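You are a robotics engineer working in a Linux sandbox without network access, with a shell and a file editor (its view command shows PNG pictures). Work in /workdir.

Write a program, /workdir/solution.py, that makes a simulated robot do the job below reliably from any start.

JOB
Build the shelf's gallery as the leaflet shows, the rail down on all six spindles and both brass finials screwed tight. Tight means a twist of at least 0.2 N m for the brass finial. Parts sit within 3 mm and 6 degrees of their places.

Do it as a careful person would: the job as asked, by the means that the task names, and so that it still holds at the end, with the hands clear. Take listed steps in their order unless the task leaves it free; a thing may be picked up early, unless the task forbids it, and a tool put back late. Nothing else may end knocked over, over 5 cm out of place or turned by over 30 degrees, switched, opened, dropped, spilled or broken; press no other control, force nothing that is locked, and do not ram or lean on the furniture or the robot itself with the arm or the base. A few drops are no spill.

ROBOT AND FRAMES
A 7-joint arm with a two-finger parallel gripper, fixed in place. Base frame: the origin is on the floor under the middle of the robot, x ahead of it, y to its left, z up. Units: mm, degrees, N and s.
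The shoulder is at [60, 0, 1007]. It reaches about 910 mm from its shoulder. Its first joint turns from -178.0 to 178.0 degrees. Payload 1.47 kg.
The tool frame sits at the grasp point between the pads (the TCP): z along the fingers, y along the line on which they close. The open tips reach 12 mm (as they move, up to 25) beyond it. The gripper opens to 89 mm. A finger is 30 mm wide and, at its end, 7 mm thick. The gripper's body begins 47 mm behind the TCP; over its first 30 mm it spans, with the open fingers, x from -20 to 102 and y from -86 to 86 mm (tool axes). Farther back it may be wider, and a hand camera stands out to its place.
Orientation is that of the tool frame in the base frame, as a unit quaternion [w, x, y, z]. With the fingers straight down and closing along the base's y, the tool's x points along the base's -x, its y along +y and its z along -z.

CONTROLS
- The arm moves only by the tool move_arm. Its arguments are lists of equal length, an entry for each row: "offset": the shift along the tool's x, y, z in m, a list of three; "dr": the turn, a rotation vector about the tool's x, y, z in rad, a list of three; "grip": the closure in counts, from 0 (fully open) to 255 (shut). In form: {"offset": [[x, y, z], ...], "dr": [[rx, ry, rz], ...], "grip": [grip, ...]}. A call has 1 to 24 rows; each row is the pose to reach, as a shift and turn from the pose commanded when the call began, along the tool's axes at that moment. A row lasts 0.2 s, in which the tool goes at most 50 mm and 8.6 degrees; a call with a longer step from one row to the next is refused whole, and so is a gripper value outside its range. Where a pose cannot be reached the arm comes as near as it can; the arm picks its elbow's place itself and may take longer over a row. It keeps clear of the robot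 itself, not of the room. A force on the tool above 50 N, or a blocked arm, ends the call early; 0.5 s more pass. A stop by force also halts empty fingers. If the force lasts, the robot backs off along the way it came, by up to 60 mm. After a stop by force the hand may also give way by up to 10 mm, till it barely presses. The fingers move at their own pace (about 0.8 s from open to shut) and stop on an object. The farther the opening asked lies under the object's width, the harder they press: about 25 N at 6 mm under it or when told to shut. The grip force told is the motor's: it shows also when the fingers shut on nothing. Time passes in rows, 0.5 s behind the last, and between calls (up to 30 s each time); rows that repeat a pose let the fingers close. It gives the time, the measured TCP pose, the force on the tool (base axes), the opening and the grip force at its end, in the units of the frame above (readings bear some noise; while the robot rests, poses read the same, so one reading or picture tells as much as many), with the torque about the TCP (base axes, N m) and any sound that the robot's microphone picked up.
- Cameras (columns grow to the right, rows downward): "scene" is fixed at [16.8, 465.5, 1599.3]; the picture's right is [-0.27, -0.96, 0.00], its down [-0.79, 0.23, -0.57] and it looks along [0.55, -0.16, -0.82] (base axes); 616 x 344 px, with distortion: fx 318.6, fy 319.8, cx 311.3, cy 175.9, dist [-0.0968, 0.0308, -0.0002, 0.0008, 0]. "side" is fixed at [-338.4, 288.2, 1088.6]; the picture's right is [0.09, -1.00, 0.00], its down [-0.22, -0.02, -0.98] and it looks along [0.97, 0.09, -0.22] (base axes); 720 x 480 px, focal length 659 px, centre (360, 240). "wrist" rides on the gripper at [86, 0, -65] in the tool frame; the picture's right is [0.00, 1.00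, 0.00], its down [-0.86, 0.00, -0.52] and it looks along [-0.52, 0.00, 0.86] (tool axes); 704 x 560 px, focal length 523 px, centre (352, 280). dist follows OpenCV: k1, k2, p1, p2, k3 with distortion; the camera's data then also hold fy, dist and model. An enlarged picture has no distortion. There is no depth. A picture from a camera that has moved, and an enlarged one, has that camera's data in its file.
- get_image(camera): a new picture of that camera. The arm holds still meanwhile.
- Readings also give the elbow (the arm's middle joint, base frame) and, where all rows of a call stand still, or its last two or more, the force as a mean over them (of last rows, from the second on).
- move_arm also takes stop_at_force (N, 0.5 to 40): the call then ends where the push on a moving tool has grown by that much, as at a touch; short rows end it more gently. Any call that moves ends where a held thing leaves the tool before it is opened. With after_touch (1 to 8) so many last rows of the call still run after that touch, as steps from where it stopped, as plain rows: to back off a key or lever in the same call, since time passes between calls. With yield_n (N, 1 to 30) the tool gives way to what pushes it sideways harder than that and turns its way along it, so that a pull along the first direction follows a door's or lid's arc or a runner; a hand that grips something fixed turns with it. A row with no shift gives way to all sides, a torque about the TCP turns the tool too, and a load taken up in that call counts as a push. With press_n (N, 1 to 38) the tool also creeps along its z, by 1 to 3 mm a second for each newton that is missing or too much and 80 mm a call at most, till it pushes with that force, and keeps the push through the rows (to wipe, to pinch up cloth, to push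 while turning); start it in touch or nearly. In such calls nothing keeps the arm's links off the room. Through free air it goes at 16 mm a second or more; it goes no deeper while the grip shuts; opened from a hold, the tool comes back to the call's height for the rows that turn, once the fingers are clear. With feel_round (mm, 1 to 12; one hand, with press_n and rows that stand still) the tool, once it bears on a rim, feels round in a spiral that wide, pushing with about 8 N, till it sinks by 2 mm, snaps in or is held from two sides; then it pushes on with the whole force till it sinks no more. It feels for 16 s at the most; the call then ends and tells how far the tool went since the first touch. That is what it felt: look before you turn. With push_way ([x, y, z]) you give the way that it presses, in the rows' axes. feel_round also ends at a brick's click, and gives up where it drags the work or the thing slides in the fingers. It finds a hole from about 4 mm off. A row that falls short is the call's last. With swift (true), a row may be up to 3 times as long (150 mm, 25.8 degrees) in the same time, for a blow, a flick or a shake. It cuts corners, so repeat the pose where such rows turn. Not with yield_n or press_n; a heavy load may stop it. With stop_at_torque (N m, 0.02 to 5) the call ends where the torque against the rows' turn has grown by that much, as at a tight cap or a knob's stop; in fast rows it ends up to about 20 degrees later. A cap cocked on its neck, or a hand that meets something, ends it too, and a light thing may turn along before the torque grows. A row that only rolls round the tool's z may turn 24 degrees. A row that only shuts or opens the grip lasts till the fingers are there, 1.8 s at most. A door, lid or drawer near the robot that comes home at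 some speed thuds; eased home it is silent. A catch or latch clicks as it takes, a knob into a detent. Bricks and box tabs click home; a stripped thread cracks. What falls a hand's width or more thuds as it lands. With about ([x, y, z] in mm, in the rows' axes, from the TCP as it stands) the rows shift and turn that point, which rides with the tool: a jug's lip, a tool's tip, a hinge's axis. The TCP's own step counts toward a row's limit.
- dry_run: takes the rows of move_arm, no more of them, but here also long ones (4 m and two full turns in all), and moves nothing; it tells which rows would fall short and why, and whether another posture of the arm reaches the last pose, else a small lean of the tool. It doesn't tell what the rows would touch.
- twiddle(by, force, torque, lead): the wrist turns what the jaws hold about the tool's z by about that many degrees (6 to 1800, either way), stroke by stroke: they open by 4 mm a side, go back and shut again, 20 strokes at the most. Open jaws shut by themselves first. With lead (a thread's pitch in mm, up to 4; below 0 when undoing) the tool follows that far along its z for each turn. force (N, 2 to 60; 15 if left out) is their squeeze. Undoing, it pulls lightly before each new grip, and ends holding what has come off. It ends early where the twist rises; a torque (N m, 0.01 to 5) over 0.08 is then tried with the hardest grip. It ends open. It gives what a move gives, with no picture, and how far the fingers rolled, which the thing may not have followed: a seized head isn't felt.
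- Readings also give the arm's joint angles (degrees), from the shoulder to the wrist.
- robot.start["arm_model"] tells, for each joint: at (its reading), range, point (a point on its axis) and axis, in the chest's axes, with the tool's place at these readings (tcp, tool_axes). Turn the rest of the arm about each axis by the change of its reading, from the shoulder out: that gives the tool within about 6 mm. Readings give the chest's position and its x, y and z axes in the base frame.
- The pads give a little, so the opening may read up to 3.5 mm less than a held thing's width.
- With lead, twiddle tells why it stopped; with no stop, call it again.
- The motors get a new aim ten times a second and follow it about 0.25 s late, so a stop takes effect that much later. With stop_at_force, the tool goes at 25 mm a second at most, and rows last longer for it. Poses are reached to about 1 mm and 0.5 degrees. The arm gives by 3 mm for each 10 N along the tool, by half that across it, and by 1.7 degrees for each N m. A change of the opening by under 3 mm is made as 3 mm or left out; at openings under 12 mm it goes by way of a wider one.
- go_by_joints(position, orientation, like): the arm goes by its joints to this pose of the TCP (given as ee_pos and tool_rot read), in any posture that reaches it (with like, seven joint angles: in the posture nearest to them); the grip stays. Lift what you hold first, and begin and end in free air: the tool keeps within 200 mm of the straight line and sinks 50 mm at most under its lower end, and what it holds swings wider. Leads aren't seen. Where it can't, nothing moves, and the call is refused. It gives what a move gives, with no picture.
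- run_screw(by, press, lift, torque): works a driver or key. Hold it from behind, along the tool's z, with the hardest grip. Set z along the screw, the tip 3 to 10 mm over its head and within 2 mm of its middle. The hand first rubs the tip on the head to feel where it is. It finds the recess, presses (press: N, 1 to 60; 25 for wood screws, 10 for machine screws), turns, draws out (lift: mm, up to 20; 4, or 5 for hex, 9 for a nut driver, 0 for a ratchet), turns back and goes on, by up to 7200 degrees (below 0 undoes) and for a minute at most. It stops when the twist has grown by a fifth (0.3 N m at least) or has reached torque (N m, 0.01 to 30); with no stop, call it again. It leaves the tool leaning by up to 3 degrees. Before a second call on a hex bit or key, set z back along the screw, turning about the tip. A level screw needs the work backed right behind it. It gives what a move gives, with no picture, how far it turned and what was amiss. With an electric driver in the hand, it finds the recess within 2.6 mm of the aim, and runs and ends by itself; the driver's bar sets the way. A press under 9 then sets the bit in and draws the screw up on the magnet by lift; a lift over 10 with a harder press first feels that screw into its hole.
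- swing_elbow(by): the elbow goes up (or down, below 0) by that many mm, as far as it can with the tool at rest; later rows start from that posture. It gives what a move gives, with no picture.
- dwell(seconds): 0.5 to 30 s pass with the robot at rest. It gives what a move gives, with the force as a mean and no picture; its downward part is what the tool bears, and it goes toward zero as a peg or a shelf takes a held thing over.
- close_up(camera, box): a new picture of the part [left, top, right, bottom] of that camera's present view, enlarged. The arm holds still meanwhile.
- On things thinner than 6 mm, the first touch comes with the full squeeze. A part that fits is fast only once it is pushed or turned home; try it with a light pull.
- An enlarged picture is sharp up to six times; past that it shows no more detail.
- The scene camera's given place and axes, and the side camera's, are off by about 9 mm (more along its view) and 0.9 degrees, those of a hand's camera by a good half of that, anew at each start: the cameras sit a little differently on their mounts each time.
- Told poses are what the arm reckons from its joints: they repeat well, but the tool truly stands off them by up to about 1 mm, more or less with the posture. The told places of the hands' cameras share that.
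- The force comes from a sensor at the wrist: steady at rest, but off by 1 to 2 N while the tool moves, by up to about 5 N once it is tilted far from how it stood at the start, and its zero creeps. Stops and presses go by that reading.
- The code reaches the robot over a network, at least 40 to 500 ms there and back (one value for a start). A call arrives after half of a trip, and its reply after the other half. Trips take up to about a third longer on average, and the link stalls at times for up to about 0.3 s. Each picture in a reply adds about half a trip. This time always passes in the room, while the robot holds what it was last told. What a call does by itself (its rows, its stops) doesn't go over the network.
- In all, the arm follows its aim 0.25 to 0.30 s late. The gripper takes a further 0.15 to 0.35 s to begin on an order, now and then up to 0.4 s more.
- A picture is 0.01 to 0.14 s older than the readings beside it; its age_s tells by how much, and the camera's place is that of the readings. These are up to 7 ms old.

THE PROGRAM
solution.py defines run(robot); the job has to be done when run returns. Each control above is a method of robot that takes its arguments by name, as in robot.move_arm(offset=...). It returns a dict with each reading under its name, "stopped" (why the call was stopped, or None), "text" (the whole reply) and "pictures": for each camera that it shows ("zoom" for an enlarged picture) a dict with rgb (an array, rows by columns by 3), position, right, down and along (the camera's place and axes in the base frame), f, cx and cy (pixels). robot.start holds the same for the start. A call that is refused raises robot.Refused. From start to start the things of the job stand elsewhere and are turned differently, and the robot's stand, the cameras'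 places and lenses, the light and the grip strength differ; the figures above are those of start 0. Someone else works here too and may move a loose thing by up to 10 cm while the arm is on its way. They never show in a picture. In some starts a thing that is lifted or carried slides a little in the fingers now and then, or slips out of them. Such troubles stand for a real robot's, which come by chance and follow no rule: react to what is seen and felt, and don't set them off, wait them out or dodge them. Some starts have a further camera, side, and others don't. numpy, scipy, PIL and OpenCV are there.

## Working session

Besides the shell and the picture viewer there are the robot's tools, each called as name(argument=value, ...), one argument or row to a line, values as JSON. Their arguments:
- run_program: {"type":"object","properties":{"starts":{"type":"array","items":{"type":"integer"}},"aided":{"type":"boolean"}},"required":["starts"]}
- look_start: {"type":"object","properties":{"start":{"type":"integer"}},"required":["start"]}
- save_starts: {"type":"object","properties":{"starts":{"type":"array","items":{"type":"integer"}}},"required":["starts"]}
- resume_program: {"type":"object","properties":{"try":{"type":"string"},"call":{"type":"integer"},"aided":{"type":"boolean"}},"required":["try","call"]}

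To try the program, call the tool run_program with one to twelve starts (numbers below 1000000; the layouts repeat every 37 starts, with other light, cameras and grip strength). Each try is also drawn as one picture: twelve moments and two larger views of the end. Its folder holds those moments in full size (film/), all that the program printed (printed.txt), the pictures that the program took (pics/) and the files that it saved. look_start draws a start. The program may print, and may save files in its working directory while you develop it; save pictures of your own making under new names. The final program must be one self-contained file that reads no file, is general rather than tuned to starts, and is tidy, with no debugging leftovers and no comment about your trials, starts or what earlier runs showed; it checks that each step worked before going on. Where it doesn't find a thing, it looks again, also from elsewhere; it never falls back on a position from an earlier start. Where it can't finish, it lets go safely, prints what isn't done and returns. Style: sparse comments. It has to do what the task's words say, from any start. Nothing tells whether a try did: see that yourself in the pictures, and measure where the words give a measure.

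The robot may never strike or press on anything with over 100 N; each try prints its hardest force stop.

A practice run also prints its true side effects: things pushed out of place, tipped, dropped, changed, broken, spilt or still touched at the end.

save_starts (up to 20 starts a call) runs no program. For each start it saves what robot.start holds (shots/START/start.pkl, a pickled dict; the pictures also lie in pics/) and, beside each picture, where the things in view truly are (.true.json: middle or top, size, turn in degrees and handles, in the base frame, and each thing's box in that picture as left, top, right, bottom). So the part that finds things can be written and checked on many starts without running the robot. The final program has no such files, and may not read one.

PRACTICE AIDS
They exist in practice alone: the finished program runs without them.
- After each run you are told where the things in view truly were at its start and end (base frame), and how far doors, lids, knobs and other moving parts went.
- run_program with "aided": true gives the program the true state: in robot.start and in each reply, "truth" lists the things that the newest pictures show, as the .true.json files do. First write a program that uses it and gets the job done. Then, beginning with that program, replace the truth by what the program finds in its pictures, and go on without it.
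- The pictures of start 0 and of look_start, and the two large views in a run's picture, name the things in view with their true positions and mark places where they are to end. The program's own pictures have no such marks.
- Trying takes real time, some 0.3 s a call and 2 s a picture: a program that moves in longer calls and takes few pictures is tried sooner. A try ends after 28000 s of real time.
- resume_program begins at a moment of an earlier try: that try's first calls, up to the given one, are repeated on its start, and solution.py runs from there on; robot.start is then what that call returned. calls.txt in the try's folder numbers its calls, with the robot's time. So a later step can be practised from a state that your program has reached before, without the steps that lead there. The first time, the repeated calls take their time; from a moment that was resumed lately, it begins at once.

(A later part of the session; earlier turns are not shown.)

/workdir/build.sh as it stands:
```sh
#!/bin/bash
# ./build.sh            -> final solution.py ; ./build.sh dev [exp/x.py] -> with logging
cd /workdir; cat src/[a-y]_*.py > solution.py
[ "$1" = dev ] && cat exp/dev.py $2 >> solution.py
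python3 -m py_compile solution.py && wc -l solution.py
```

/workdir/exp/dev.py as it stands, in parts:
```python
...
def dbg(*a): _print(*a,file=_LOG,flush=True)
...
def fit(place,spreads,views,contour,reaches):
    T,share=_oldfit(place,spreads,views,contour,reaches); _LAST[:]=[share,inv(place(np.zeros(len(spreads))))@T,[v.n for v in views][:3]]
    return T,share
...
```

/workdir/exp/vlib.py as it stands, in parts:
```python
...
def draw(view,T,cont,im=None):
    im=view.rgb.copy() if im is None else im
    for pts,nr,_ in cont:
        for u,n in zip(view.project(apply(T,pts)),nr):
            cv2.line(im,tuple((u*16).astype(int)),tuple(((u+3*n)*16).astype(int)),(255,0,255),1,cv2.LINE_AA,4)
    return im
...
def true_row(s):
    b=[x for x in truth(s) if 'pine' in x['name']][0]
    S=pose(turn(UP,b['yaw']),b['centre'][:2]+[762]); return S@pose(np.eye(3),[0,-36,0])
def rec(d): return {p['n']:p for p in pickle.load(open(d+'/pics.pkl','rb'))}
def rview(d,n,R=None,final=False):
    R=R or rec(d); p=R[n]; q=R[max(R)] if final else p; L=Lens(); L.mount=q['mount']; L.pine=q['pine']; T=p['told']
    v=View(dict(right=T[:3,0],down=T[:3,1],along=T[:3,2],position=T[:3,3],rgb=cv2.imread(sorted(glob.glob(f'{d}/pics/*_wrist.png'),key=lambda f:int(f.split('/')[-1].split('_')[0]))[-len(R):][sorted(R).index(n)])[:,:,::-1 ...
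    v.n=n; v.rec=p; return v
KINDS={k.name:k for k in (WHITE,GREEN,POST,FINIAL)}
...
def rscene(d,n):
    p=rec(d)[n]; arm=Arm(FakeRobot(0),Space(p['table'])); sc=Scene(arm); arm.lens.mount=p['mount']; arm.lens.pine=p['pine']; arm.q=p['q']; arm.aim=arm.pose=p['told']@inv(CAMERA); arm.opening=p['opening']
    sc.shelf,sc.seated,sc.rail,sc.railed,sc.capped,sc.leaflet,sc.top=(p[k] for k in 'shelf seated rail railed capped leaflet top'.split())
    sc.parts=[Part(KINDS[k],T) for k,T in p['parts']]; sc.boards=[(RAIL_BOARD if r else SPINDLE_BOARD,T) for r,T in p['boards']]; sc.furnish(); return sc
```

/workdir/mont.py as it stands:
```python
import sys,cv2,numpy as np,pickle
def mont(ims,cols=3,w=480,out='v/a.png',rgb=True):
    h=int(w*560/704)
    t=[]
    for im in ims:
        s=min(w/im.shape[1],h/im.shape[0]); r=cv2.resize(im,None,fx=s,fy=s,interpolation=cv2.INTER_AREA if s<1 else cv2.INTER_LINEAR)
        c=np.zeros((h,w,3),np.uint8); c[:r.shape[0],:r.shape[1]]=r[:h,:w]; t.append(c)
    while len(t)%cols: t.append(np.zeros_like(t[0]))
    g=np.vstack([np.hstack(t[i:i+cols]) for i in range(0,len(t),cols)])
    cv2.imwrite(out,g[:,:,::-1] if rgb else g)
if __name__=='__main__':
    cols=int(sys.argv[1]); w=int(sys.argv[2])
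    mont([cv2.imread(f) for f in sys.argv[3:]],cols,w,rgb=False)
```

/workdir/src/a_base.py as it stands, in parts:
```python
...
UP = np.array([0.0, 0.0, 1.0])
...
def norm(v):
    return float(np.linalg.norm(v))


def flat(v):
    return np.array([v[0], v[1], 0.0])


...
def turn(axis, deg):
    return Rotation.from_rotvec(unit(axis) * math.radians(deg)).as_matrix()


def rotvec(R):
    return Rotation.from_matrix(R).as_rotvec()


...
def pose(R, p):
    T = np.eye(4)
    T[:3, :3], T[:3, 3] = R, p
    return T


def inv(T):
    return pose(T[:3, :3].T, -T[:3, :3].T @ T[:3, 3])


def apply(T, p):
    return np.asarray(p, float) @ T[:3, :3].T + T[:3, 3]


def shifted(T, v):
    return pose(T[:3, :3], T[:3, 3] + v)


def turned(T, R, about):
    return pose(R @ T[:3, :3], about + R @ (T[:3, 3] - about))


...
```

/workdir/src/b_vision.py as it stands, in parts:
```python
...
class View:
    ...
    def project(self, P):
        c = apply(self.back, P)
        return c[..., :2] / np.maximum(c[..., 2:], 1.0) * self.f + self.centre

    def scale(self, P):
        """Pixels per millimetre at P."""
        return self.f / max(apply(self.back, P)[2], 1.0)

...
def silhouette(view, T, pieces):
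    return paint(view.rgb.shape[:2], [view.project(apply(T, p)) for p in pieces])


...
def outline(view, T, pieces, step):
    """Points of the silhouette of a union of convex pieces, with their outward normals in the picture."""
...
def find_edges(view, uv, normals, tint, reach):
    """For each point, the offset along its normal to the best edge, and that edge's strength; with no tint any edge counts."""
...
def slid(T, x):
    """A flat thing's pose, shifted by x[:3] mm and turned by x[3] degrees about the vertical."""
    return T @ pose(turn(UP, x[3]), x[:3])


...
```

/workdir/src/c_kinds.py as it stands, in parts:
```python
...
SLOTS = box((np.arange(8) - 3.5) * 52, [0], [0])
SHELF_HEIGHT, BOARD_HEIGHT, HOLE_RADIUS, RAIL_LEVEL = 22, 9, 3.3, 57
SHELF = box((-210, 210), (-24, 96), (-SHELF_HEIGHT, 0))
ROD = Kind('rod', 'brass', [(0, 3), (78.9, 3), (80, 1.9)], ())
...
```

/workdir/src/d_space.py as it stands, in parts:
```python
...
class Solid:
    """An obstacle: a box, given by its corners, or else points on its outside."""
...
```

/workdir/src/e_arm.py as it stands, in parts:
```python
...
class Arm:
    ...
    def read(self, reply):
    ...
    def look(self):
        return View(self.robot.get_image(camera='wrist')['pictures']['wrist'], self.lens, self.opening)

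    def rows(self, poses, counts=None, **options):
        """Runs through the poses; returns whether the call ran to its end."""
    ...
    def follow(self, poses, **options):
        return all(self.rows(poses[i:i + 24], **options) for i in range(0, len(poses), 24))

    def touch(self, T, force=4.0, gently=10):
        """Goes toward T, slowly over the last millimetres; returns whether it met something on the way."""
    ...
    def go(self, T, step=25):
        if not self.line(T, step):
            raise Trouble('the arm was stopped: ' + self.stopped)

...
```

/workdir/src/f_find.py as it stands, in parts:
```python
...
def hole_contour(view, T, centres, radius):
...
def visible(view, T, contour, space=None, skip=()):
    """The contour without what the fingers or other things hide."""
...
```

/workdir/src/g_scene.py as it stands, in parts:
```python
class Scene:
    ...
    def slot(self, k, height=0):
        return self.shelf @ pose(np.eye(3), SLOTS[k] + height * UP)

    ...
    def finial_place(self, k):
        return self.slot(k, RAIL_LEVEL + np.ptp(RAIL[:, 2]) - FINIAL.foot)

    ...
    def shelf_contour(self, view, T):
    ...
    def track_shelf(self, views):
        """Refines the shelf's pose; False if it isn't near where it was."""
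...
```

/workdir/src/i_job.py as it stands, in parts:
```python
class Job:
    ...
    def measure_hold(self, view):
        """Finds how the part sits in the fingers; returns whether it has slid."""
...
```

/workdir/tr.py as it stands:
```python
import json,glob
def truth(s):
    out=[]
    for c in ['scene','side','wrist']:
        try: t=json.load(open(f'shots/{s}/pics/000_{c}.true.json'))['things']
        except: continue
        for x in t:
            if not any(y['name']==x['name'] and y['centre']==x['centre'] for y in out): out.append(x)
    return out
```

View /workdir/v/a.png

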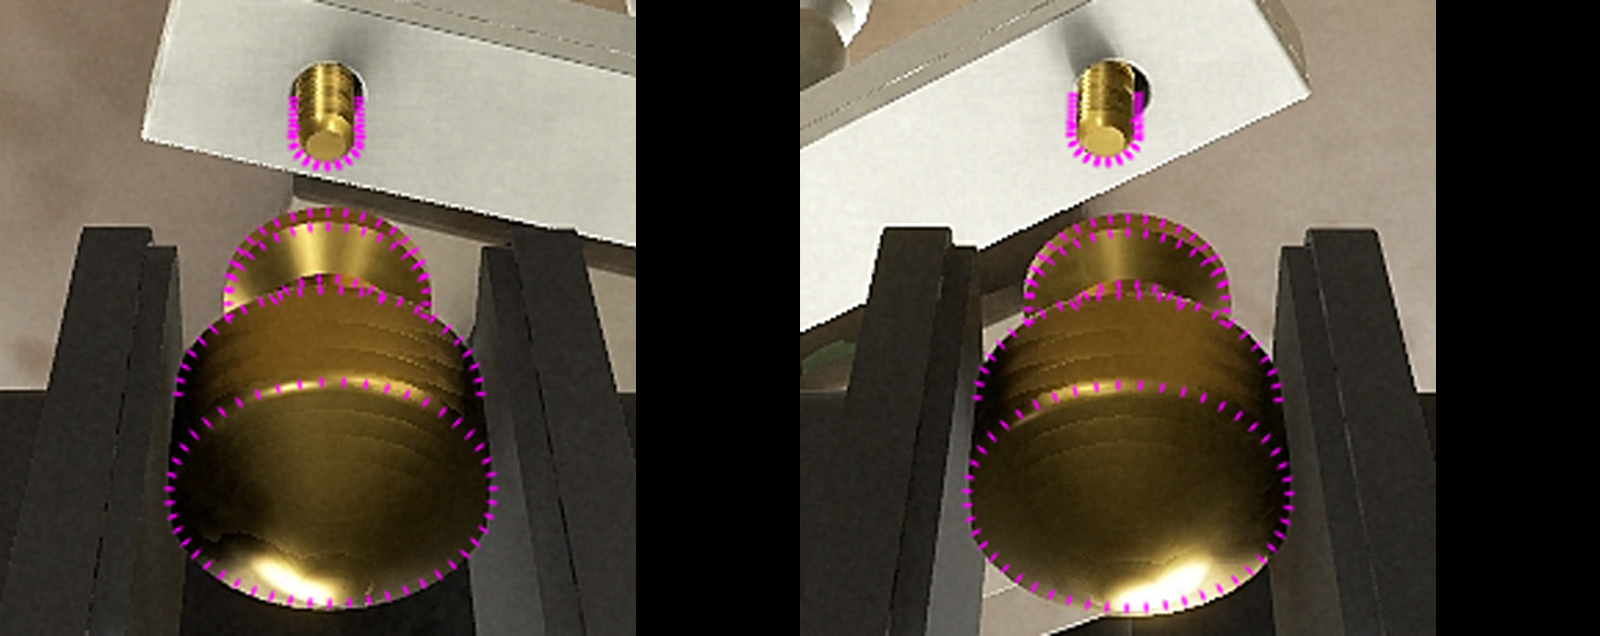

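```bash
cd /workdir
cat > exp/x.py <<'E'
def main(job):
    arm,scene=job.arm,job.scene
    job.measure_hold(arm.look())
    place=pose(np.eye(3),[294.4,340.19,scene.finial_place(0)[2,3]])
    tool=pose(arm.aim[:3,:3],arm.aim[:3,3]); tool[:3,3]+=place[:3,3]-(arm.aim@job.hold)[:3,3]
    dbg('seat z',tool[2,3])
    x=arm.aim[:3,0]
    for off in (2.5,1.8,1.2,0):
        dbg('off',off)
        T=shifted(tool,off*x)
        arm.go(shifted(T,14*UP))
        arm.touch(shifted(T,2*UP),3,12)
        for i in range(2): arm.go(shifted(arm.aim,1.5*UP))
        if arm.force[2]<-4: dbg('caught'); break
        arm.go(shifted(arm.aim,6*UP),3)
    arm.touch(shifted(T,2*UP),3,12)
    arm.follow([turned(arm.aim,turn(UP,-10*i),arm.aim[:3,3]) for i in range(1,7)])
    for i in range(2): arm.go(shifted(arm.aim,1.5*UP))
    arm.look()
E
python3 resume.py 018_start9 259 exp/x.py 259
```

```text
1849 solution.py
```

resume_program(
  try="018_start9",
  call=259,
  aided=true,
)

```text
start 9: the program ran to its end; ended at 510 s after 26 calls; force stops 0; side effects: gallery finial0 is still touched; picture: runs/019_start9/film.png
truly, at the start (base frame, mm): pine shelf board middle [456.0, 241.0, 791.0], turned -43.0 degrees; white gallery spindle middle [171.0, 519.0, 787.0], turned -68.0 degrees; green gallery spindle middle [197.0, 455.0, 787.0], turned -68.0 degrees; white gallery spindle middle [227.0, 542.0, 787.0], turned -68.0 degrees; gallery post middle [174.0, 341.0, 768.0], turned 123.0 degrees; white gallery spindle middle [613.0, -17.0, 787.0], turned -37.0 degrees; green gallery spindle middle [669.0, -60.0, 787.0], turned -37.0 degrees; white gallery spindle middle [649.0, 31.0, 787.0], turned -37.0 degrees; gallery post middle [747.0, 68.0, 777.0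], turned 114.0 degrees; gallery rail middle [340.0, 144.0, 763.0], turned -44.0 degrees; brass finial middle [110.0, 492.0, 752.0], turned -180.0 degrees; brass finial middle [541.0, -38.0, 752.0], turned 44.0 degrees; baluster board middle [674.0, 5.0, 749.0], turned -37.0 degrees; rail board middle [340.0, 144.0, 748.0], turned -44.0 degrees
truly, at the end (base frame, mm): pine shelf board middle [452.0, 242.0, 792.0], turned -43.0 degrees; white gallery spindle middle [409.0, 234.0, 792.0], turned -92.0 degrees; green gallery spindle middle [371.0, 269.0, 792.0], turned -109.0 degrees; white gallery spindle middle [332.0, 304.0, 792.0], turned -154.0 degrees; gallery post middle [294.0, 339.0, 792.0], turned 111.0 degrees; white gallery spindle middle [447.0, 199.0, 791.0], turned -5.0 degrees; green gallery spindle middle [486.0, 164.0, 791.0], turned -20.0 degrees; white gallery spindle middle [524.0, 129.0, 791.0], turned -22.0 degrees; gallery post middle [562.0, 94.0, 791.0], turned 115.0 degrees; gallery rail middle [429.0, 216.0, 826.0], turned -43.0 degrees; brass finial middle [295.0, 339.0, 855.0], turned 2.0 degrees; brass finial middle [541.0, -38.0, 752.0], turned 44.0 degrees; spindle board middle [235.0, 508.0, 749.0], turned -68.0 degrees; rail board middle [340.0, 144.0, 748.0], turned -44.0 degrees; shelf leaflet middle [676.0, 456.0, 873.0], turned -37.0 degrees
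```

```bash
cd /workdir; W=200 ./lg 019_start9
```

```text
< measure_hold False still 0.82 moved 0.86 d [0.25 0.26 0.49] r -0.1 free [0.32 0.14 0.55] 0.5 v260 
seat z 865.6573900837811
off 2.5
#261 1  p [294.9 342.3 879.4] F [-0.6 -0.5 -0.7] w 24.9 
#262 8 {'sf': 3} p [295.2 342.6 876.1] F [-0.4 -0.7 -0.2] w 24.9 stopped in row 5: TOUCH
#263 1  p [294.9 342.4 877.6] F [-0.3 -0.7 -0.8] w 24.9 
#264 1  p [295.  342.2 878.5] F [-0.7 -0.4 -0.4] w 24.9 
#265 2  p [294.9 342.4 884.7] F [-0.5 -0.4 -1.1] w 24.9 
off 1.8
#266 1  p [294.  342.1 878.9] F [-0.5 -0.3 -1.1] w 24.9 
#267 8 {'sf': 3} p [294.9 341.5 875.1] F [-0.5 -1.1 -0.5] w 24.9 stopped in row 4: TOUCH
#268 1  p [294.9 341.9 877.3] F [-0.3 -0.2 -1. ] w 24.9 
#269 1  p [294.7 341.6 878.9] F [-0.3 -0.2 -0.8] w 24.9 
#270 2  p [294.6 341.7 884.2] F [-0.4 -0.9 -0.9] w 24.9 
off 1.2
#271 1  p [294.  341.6 880.4] F [-0.4 -0.8 -0.9] w 24.9 
#272 8 {'sf': 3} p [294.8 341.3 874.9] F [-0.5 -1.3  0.2] w 24.9 stopped in row 6: TOUCH
#273 1  p [294.3 341.1 877. ] F [-0.1 -0.8 -0.8] w 24.9 
#274 1  p [294.2 341.1 878.6] F [ 0.  -0.5 -0.9] w 24.9 
#275 2  p [294.3 341.2 883.9] F [-0.7 -0.8 -1.1] w 24.9 
off 0
#276 1  p [293.9 340.  880.1] F [-0.2 -0.3 -0.8] w 24.9 
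#277 8 {'sf': 3} p [294.2 340.4 873.8] F [-0.6 -1.1 -0.8] w 24.9 stopped in row 6: TOUCH
#278 1  p [293.6 340.4 875.3] F [-0.4 -0.5 -0.8] w 24.9 
#279 1  p [293.7 340.1 877.4] F [-0.4 -0.7 -1. ] w 24.9 
#280 2  p [293.8 339.9 883. ] F [-0.6 -0.6 -1.1] w 24.9 
#281 9 {'sf': 3} p [293.7 339.9 871.8] F [-0.8 -0.6  0.5] w 24.9 stopped in row 9: TOUCH
#282 6  p [293.6 340.  871.6] F [-0.1 -0.4 -0.2] w 24.9 
#283 1  p [293.2 339.4 871.6] F [-0.3 -0.6 -4.4] w 24.9 
#284 1  p [293.8 339.7 873.5] F [ 0.2 -0.9 -4.9] w 24.9 
END calls 285 pics 2 real 75 cpu 1
```

```bash
cd /workdir && cat > exp/x.py <<'E'
def main(job):
    arm,scene=job.arm,job.scene
    job.measure_hold(arm.look())
    place=pose(np.eye(3),[294.4,340.19,scene.finial_place(0)[2,3]])
    tool=pose(arm.aim[:3,:3],arm.aim[:3,3]); tool[:3,3]+=place[:3,3]-(arm.aim@job.hold)[:3,3]
    dbg('seat z',tool[2,3])
    x,y=arm.aim[:3,0],arm.aim[:3,1]
    for mode in ('yield','feel'):
      for off in (1.2*x,-1.5*y,2.8*x):
        dbg(mode,'off',off)
        T=shifted(tool,off)
        arm.go(shifted(T,14*UP))
        arm.touch(shifted(T,2*UP),3,12)
        if mode=='yield': arm.rows([arm.aim]*12,press_n=6,yield_n=1)
        else: arm.rows([arm.aim]*2,press_n=6,feel_round=4)
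        arm.touch(shifted(arm.aim,10*UP),2.5,3)
        if arm.stopped: dbg('caught'); return
      scene.track_shelf([arm.look()])
E
python3 resume.py 018_start9 259 exp/x.py 259
```

```text
1848 solution.py
```

resume_program(
  try="018_start9",
  call=259,
  aided=true,
)

```text
start 9: the program ran to its end; ended at 487 s after 5 calls; force stops 0; side effects: gallery finial0 is still touched; picture: runs/020_start9/film.png
truly, at the start (base frame, mm): pine shelf board middle [456.0, 241.0, 791.0], turned -43.0 degrees; white gallery spindle middle [171.0, 519.0, 787.0], turned -68.0 degrees; green gallery spindle middle [197.0, 455.0, 787.0], turned -68.0 degrees; white gallery spindle middle [227.0, 542.0, 787.0], turned -68.0 degrees; gallery post middle [174.0, 341.0, 768.0], turned 123.0 degrees; white gallery spindle middle [613.0, -17.0, 787.0], turned -37.0 degrees; green gallery spindle middle [669.0, -60.0, 787.0], turned -37.0 degrees; white gallery spindle middle [649.0, 31.0, 787.0], turned -37.0 degrees; gallery post middle [747.0, 68.0, 777.0], turned 114.0 degrees; gallery rail middle [340.0, 144.0, 763.0], turned -44.0 degrees; brass finial middle [110.0, 492.0, 752.0], turned -180.0 degrees; brass finial middle [541.0, -38.0, 752.0], turned 44.0 degrees; baluster board middle [674.0, 5.0, 749.0], turned -37.0 degrees; rail board middle [340.0, 144.0, 748.0], turned -44.0 degrees
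truly, at the end (base frame, mm): pine shelf board middle [452.0, 242.0, 791.0], turned -42.0 degrees; white gallery spindle middle [409.0, 233.0, 790.0], turned -93.0 degrees; green gallery spindle middle [371.0, 268.0, 790.0], turned -109.0 degrees; white gallery spindle middle [333.0, 303.0, 790.0], turned -154.0 degrees; gallery post middle [295.0, 339.0, 790.0], turned 111.0 degrees; white gallery spindle middle [448.0, 198.0, 790.0], turned -5.0 degrees; green gallery spindle middle [486.0, 163.0, 790.0], turned -20.0 degrees; white gallery spindle middle [524.0, 128.0, 790.0], turned -22.0 degrees; gallery post middle [563.0, 94.0, 790.0], turned 115.0 degrees; gallery rail middle [429.0, 215.0, 825.0], turned -42.0 degrees; brass finial middle [294.0, 338.0, 854.0], turned 63.0 degrees; brass finial middle [541.0, -38.0, 752.0], turned 44.0 degrees; spindle board middle [235.0, 508.0, 749.0], turned -68.0 degrees; rail board middle [340.0, 144.0, 748.0], turned -44.0 degrees; shelf leaflet middle [676.0, 456.0, 873.0], turned -37.0 degrees
```

```bash
cd /workdir; W=330 ./lg 020_start9
```

```text
< measure_hold False still 0.80 moved 0.82 d [0.28 0.25 0.47] r -0.1 free [0.34 0.17 0.6 ] 0.9 v260 
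seat z 865.6847708563864
yield off [ 0.56  1.06 -0.  ]
#261 1  p [294.7 341.2 879.7] F [-0.4 -0.5 -0.8] w 24.9 
#262 8 {'sf': 3} p [294.9 341.5 875.5] F [-0.4 -1.  -0.1] w 24.9 stopped in row 5: TOUCH
#263 12 {'press_n': 6, 'yield_n': 1} p [294.6 340.5 871.6] F [-1.  0.  5.] w 24.9 
#264 4 {'sf': 2.5} p [293.5 338.8 871.8] F [-0.5 -0.9 -0.5] w 24.9 stopped in row 3: TOUCH
caught
END calls 264 pics 1 real 29 cpu 0
```

```bash
cd /workdir
cat > /tmp/a.py <<'E'
exec(open('exp/vlib.py').read())
for d in ('runs/013_start9','runs/013_start16','runs/013_start28','runs/018_start9'):
  R=rec(d)
  for n in sorted(R):
    p=R[n]
    if p['hold'] is None or p['kind'] is None: continue
    v=rview(d,n,R); sc=rscene(d,n); kind=KINDS[p['kind']]
    P=(v.tool@p['hold'])[:3,3]; k=int(np.argmin([norm(flat(sc.slot(k)[:3,3]-P)) for k in range(8)]))
    if norm(flat(sc.slot(k)[:3,3]-P))>8: continue
    sc.space.solids['held']=Solid(v.tool@p['hold'],kind.points)
    start=pose(sc.shelf[:3,:3],[*sc.shelf[:2,3],p['table']+22])
    def feats(view,T,ks):
        c=[hole_contour(view,T,[SLOTS[k] for k in ks if 0<k<7 and k not in sc.seated],HOLE_RADIUS)]
        for k in ks:
            if k in (0,7) and k not in sc.capped:
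                foot = RAIL_LEVEL + 13 if sc.railed else RAIL_LEVEL if k in sc.seated else 0
                points, normals = outline(view, T, [p + SLOTS[k] for p in ROD.pieces], 1.5)
                c.append((points[points[:, 2] > foot + 1], normals[points[:, 2] > foot + 1], 'brass'))
        return c
    skip=['shelf', ('rod', 0), ('rod', 7)]
    out=[]
    for name,piece,tint in (('old',SHELF,'pine'),('top',SHELF[1::2],'pine'),('topN',SHELF[1::2],None)):
        T,sh=fit(lambda x:slid(start,x),(3,3,.5,.7),[v],lambda view,T:visible(view,T,[(*outline(view,T,[piece],5),tint)]+feats(view,T,range(8)),sc.space,skip),(4,2,1,.7))
        L,sl=fit(lambda x:slid(T,[*x,0,0]),(1.5,1.5),[v],lambda view,T:visible(view,T,feats(view,T,[k]),sc.space,skip),(2.5,1,.6))
        out.append('%s %.2f z%+.1f loc %.2f %.1f'%(name,sh,T[2,3]-start[2,3],sl,norm(L[:3,3]-T[:3,3])))
    print(d[5:],n,k,' | '.join(out))
E
python3 /tmp/a.py
```

```text
013_start9 47 2 old 0.70 z+1.1 loc 1.00 0.8 | top 0.70 z+1.1 loc 1.00 0.8 | topN 0.68 z+1.0 loc 1.00 0.8
013_start9 69 1 old 0.69 z+0.7 loc 1.00 0.3 | top 0.82 z+0.2 loc 1.00 0.9 | topN 0.82 z+0.2 loc 1.00 0.9
013_start9 91 3 old 0.60 z+0.2 loc 1.00 0.9 | top 0.60 z+0.2 loc 1.00 0.9 | topN 0.60 z+0.2 loc 1.00 0.9
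013_start9 113 6 old 0.73 z-0.0 loc 1.00 0.9 | top 0.73 z-0.0 loc 1.00 0.9 | topN 0.74 z-0.0 loc 1.00 0.9
013_start9 134 4 old 0.59 z+0.2 loc 1.00 0.9 | top 0.59 z+0.2 loc 1.00 0.9 | topN 0.59 z+0.2 loc 1.00 0.9
013_start9 155 5 old 0.74 z+0.1 loc 1.00 1.0 | top 0.74 z+0.1 loc 1.00 1.0 | topN 0.74 z+0.1 loc 1.00 1.0
013_start9 177 7 old 0.75 z+0.4 loc 0.98 3.0 | top 0.60 z+0.1 loc 0.99 3.4 | topN 0.60 z+0.1 loc 0.99 3.4
013_start9 196 0 old 0.65 z+0.0 loc 0.73 3.4 | top 0.65 z+0.0 loc 0.73 3.4 | topN 0.63 z+0.0 loc 0.72 3.4
013_start16 49 2 old 0.74 z+1.0 loc 1.00 0.6 | top 0.74 z+1.0 loc 1.00 0.6 | topN 0.74 z+1.0 loc 1.00 0.6
013_start16 72 1 old 0.84 z+0.2 loc 1.00 0.9 | top 0.84 z+0.2 loc 1.00 0.9 | topN 0.84 z+0.2 loc 1.00 0.9
013_start16 93 3 old 0.65 z+0.3 loc 1.00 0.5 | top 0.65 z+0.3 loc 1.00 0.5 | topN 0.65 z+0.3 loc 1.00 0.5
013_start16 116 6 old 0.79 z+0.3 loc 1.00 1.0 | top 0.79 z+0.3 loc 1.00 1.0 | topN 0.79 z+0.3 loc 1.00 1.0
013_start16 137 4 old 0.64 z+0.2 loc 1.00 0.9 | top 0.64 z+0.2 loc 1.00 0.9 | topN 0.62 z+0.2 loc 1.00 0.9
013_start16 160 5 old 0.71 z+0.4 loc 1.00 1.4 | top 0.71 z+0.4 loc 1.00 1.4 | topN 0.71 z+0.4 loc 1.00 1.4
013_start28 50 2 old 0.70 z+1.0 loc 1.00 0.8 | top 0.70 z+1.0 loc 1.00 0.8 | topN 0.71 z+1.0 loc 1.00 0.8
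018_start9 259 0 old 0.83 z-0.5 loc 0.88 0.4 | top 0.83 z-0.5 loc 0.88 0.4 | topN 0.81 z-0.5 loc 0.88 0.4
018_start9 302 7 old 0.57 z+0.1 loc 0.96 2.3 | top 0.89 z-1.0 loc 0.96 0.3 | topN 0.89 z-1.0 loc 0.96 0.3
```

```bash
cd /workdir && cat > /tmp/a.py <<'E'
exec(open('exp/vlib.py').read())
d='runs/013_start9'; R=rec(d); ims=[]
print(R[177]['mount'][:3,3],np.degrees(rotvec(R[177]['mount'][:3,:3])),R[177]['table'])
for n in (47,134,177,196):
    p=R[n]; v=rview(d,n,R); sc=rscene(d,n); sc.space.solids['held']=Solid(v.tool@p['hold'],KINDS[p['kind']].points)
    sc.track_shelf([v]); T=sc.shelf
    ims.append(draw(v,T,sc.shelf_contour(v,T)))
    for pts,nr,tint in sc.shelf_contour(v,T):
        if len(pts):
            off,st=find_edges(v,v.project(apply(T,pts)),nr,tint,10)
            k=max(1,len(pts)//10)
            if tint=='pine': print(n,tint); print(np.column_stack([pts[:,:2],off/v.scale(apply(T,pts.mean(0)))])[::k].T.round(1))
mont(ims,2,704)
E
python3 /tmp/a.py
```

```text
[-1.4  -0.06  1.72] [ 0.16 -0.04 -0.15] 739.236124922865
47 pine
[[  22.5    2.5  -17.5  -37.5  -57.5  -77.5 -112.5 -132.5 -152.5 -172.5 -192.5 -210. ]
 [ -24.   -24.   -24.   -24.   -24.   -24.   -24.   -24.   -24.   -24.   -24.   -21.5]
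 [   0.     0.     0.1    0.     0.1   -1.2    0.1    0.2    0.1    0.2    0.2    3.1]]
134 pine
[[122.5 107.5  92.5  77.5  62.5  47.5  32.5  17.5  -7.5 -22.5 -72.5 -87.5]
 [-24.  -24.  -24.  -24.  -24.  -24.  -24.  -24.  -24.  -24.  -24.  -24. ]
 [  0.   -0.    0.   -0.    0.    0.    0.1  -0.7   0.    0.   -0.    0.1]]
177 pine
[[207.5 162.5  52.5  62.5 107.5 152.5 197.5 210.  210.  210. ]
 [-24.  -24.  -24.   96.   96.   96.   96.   85.5  40.5  -4.5]
 [ -0.2   1.    0.1   0.1   0.1   0.    0.1  -0.4  -0.4  -0.4]]
196 pine
[[  -7.5  -77.5 -132.5 -152.5 -172.5 -192.5 -210.  -210.  -210.  -210.  -210.  -102.5  -82.5]
 [ -24.   -24.   -24.   -24.   -24.   -24.   -21.5   -1.5   18.5   38.5   58.5   96.    96. ]
 [  -0.     0.     0.     0.    -3.9   -0.1    0.     0.2    0.     0.     0.1   -0.    -0. ]]
```

View /workdir/v/a.png

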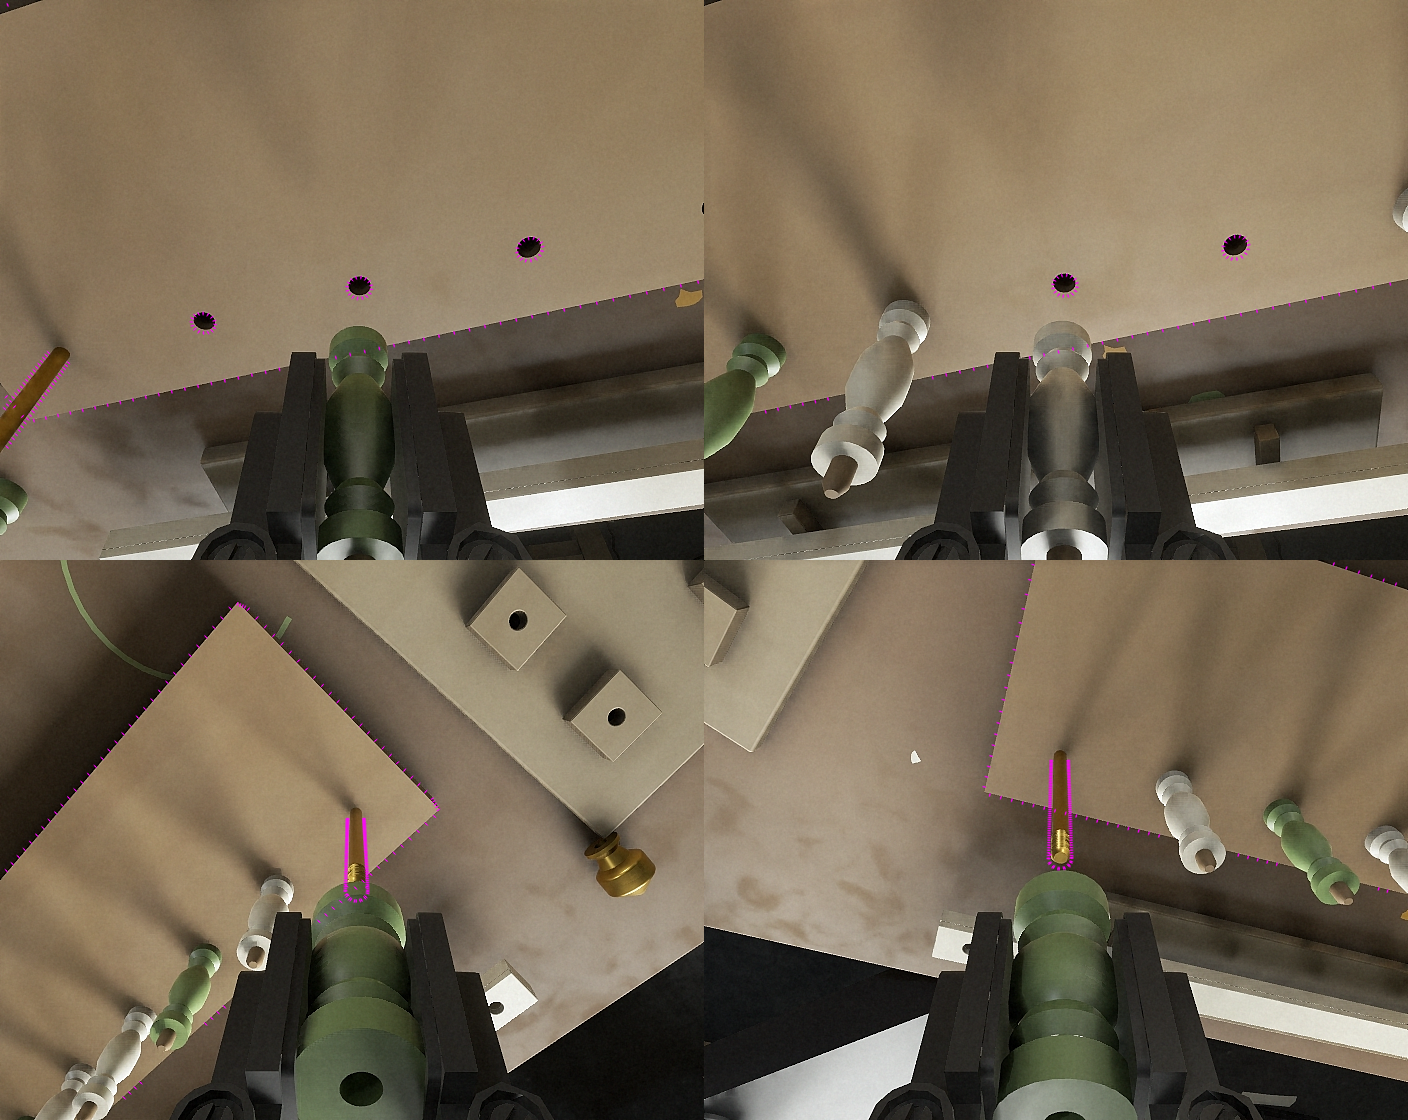

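```bash
cd /workdir && sed -i 's/SHELF = box((-210, 210), (-24, 96), (-SHELF_HEIGHT, 0))/SHELF = box((-210, 210), (-25, 95), (-SHELF_HEIGHT, 0))/' src/c_kinds.py && sed -i 's/\[0,-36,0\]/[0,-35,0]/' exp/vlib.py exp/fake.py && sed -i 's/points, normals = outline(view, T, \[p + SLOTS\[k\] for p in ROD.pieces\], 1.5)\n/XX/; s/foot = RAIL_LEVEL + 13 if sc.railed else RAIL_LEVEL if k in sc.seated else 0/XX/' /dev/null; cat > /tmp/a.py <<'E'
exec(open('exp/vlib.py').read())
for d in ('runs/013_start9','runs/013_start16','runs/013_start28','runs/018_start9'):
  R=rec(d)
  for n in sorted(R):
    p=R[n]
    if p['hold'] is None or p['kind'] is None: continue
    v=rview(d,n,R); sc=rscene(d,n); kind=KINDS[p['kind']]
    P=(v.tool@p['hold'])[:3,3]; k=int(np.argmin([norm(flat(sc.slot(k)[:3,3]-P)) for k in range(8)]))
    if norm(flat(sc.slot(k)[:3,3]-P))>8: continue
    v.free*=1-cv2.dilate(silhouette(v,v.tool@p['hold'],[kind.points]),np.ones((5,5),np.uint8))
    start=pose(sc.shelf[:3,:3],[*sc.shelf[:2,3],p['table']+22])
    def feats(view,T,ks,low=0):
        c=[hole_contour(view,T,[SLOTS[k] for k in ks if 0<k<7 and k not in sc.seated],HOLE_RADIUS)]
        for k in ks:
            if k in (0,7) and k not in sc.capped:
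                foot = max(low,RAIL_LEVEL + 13 if sc.railed else RAIL_LEVEL if k in sc.seated else 0)
                points, normals = outline(view, T, [p + SLOTS[k] for p in ROD.pieces], 1.0 if low else 3)
                c.append((points[points[:, 2] > foot + 1], normals[points[:, 2] > foot + 1], 'brass'))
        return c
    skip=['shelf', ('rod', 0), ('rod', 7)]
    out=[]
    for name,piece,tint in (('old',SHELF,'pine'),('top',SHELF[1::2],'pine')):
        T,sh=fit(lambda x:slid(start,x),(3,3,.5,.7),[v],lambda view,T:visible(view,T,[(*outline(view,T,[piece],5),tint)]+feats(view,T,range(8)),sc.space,skip),(4,2,1,.7))
        L,sl=fit(lambda x:slid(T,[*x,0]),(1,1,.3),[v],lambda view,T:visible(view,T,feats(view,T,[k],70),sc.space,skip),(2,1,.6))
        out.append('%s %.2f z%+.1f loc %.2f %s'%(name,sh,T[2,3]-start[2,3],sl,(inv(T)@L)[:3,3].round(1)))
    print(d[5:],n,k,' | '.join(out))
E
python3 /tmp/a.py
```

```text
013_start9 47 2 old 0.97 z+0.1 loc 1.00 [0. 0. 0.] | top 0.97 z+0.1 loc 1.00 [0. 0. 0.]
013_start9 69 1 old 0.76 z+0.7 loc 1.00 [-0.  -0.1  0. ] | top 1.00 z+0.3 loc 1.00 [ 0.1 -0.   0. ]
013_start9 91 3 old 1.00 z+0.0 loc 1.00 [0. 0. 0.] | top 1.00 z+0.0 loc 1.00 [0. 0. 0.]
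013_start9 113 6 old 0.91 z+0.0 loc 1.00 [ 0. -0.  0.] | top 0.91 z+0.0 loc 1.00 [ 0. -0.  0.]
013_start9 134 4 old 1.00 z+0.0 loc 1.00 [0. 0. 0.] | top 1.00 z+0.0 loc 1.00 [0. 0. 0.]
013_start9 155 5 old 1.00 z+0.1 loc 1.00 [0. 0. 0.] | top 1.00 z+0.1 loc 1.00 [0. 0. 0.]
013_start9 177 7 old 0.61 z+0.2 loc 0.92 [ 0.2 -0.  -0. ] | top 0.95 z+0.2 loc 0.77 [-0.2 -0.3 -0. ]
013_start9 196 0 old 0.83 z-0.1 loc 0.76 [-0.3  0.3 -0. ] | top 0.83 z-0.1 loc 0.76 [-0.3  0.3 -0. ]
013_start16 49 2 old 0.99 z+0.3 loc 1.00 [ 0. -0.  0.] | top 0.99 z+0.3 loc 1.00 [ 0. -0.  0.]
013_start16 72 1 old 0.89 z+0.2 loc 1.00 [ 0.1 -0.   0. ] | top 0.89 z+0.2 loc 1.00 [ 0.1 -0.   0. ]
013_start16 93 3 old 1.00 z+0.2 loc 1.00 [-0.  0.  0.] | top 1.00 z+0.2 loc 1.00 [-0.  0.  0.]
013_start16 116 6 old 0.90 z+0.3 loc 1.00 [-0. -0.  0.] | top 0.90 z+0.3 loc 1.00 [-0. -0.  0.]
013_start16 137 4 old 1.00 z+0.1 loc 1.00 [-0.  0.  0.] | top 1.00 z+0.1 loc 1.00 [-0.  0.  0.]
013_start16 160 5 old 0.95 z+0.4 loc 1.00 [-0. -0.  0.] | top 0.95 z+0.4 loc 1.00 [-0. -0.  0.]
013_start28 50 2 old 0.91 z+0.2 loc 1.00 [0. 0. 0.] | top 0.91 z+0.2 loc 1.00 [0. 0. 0.]
018_start9 259 0 old 0.97 z-0.1 loc 0.89 [ 0.1  0.1 -0. ] | top 0.97 z-0.1 loc 0.89 [ 0.1  0.1 -0. ]
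018_start9 302 7 old 0.72 z+0.1 loc 0.97 [ 1.9  0.2 -0.1] | top 0.98 z-0.1 loc 1.00 [ 0.2  0.2 -0. ]sed: couldn't edit /dev/null: not a regular file
```

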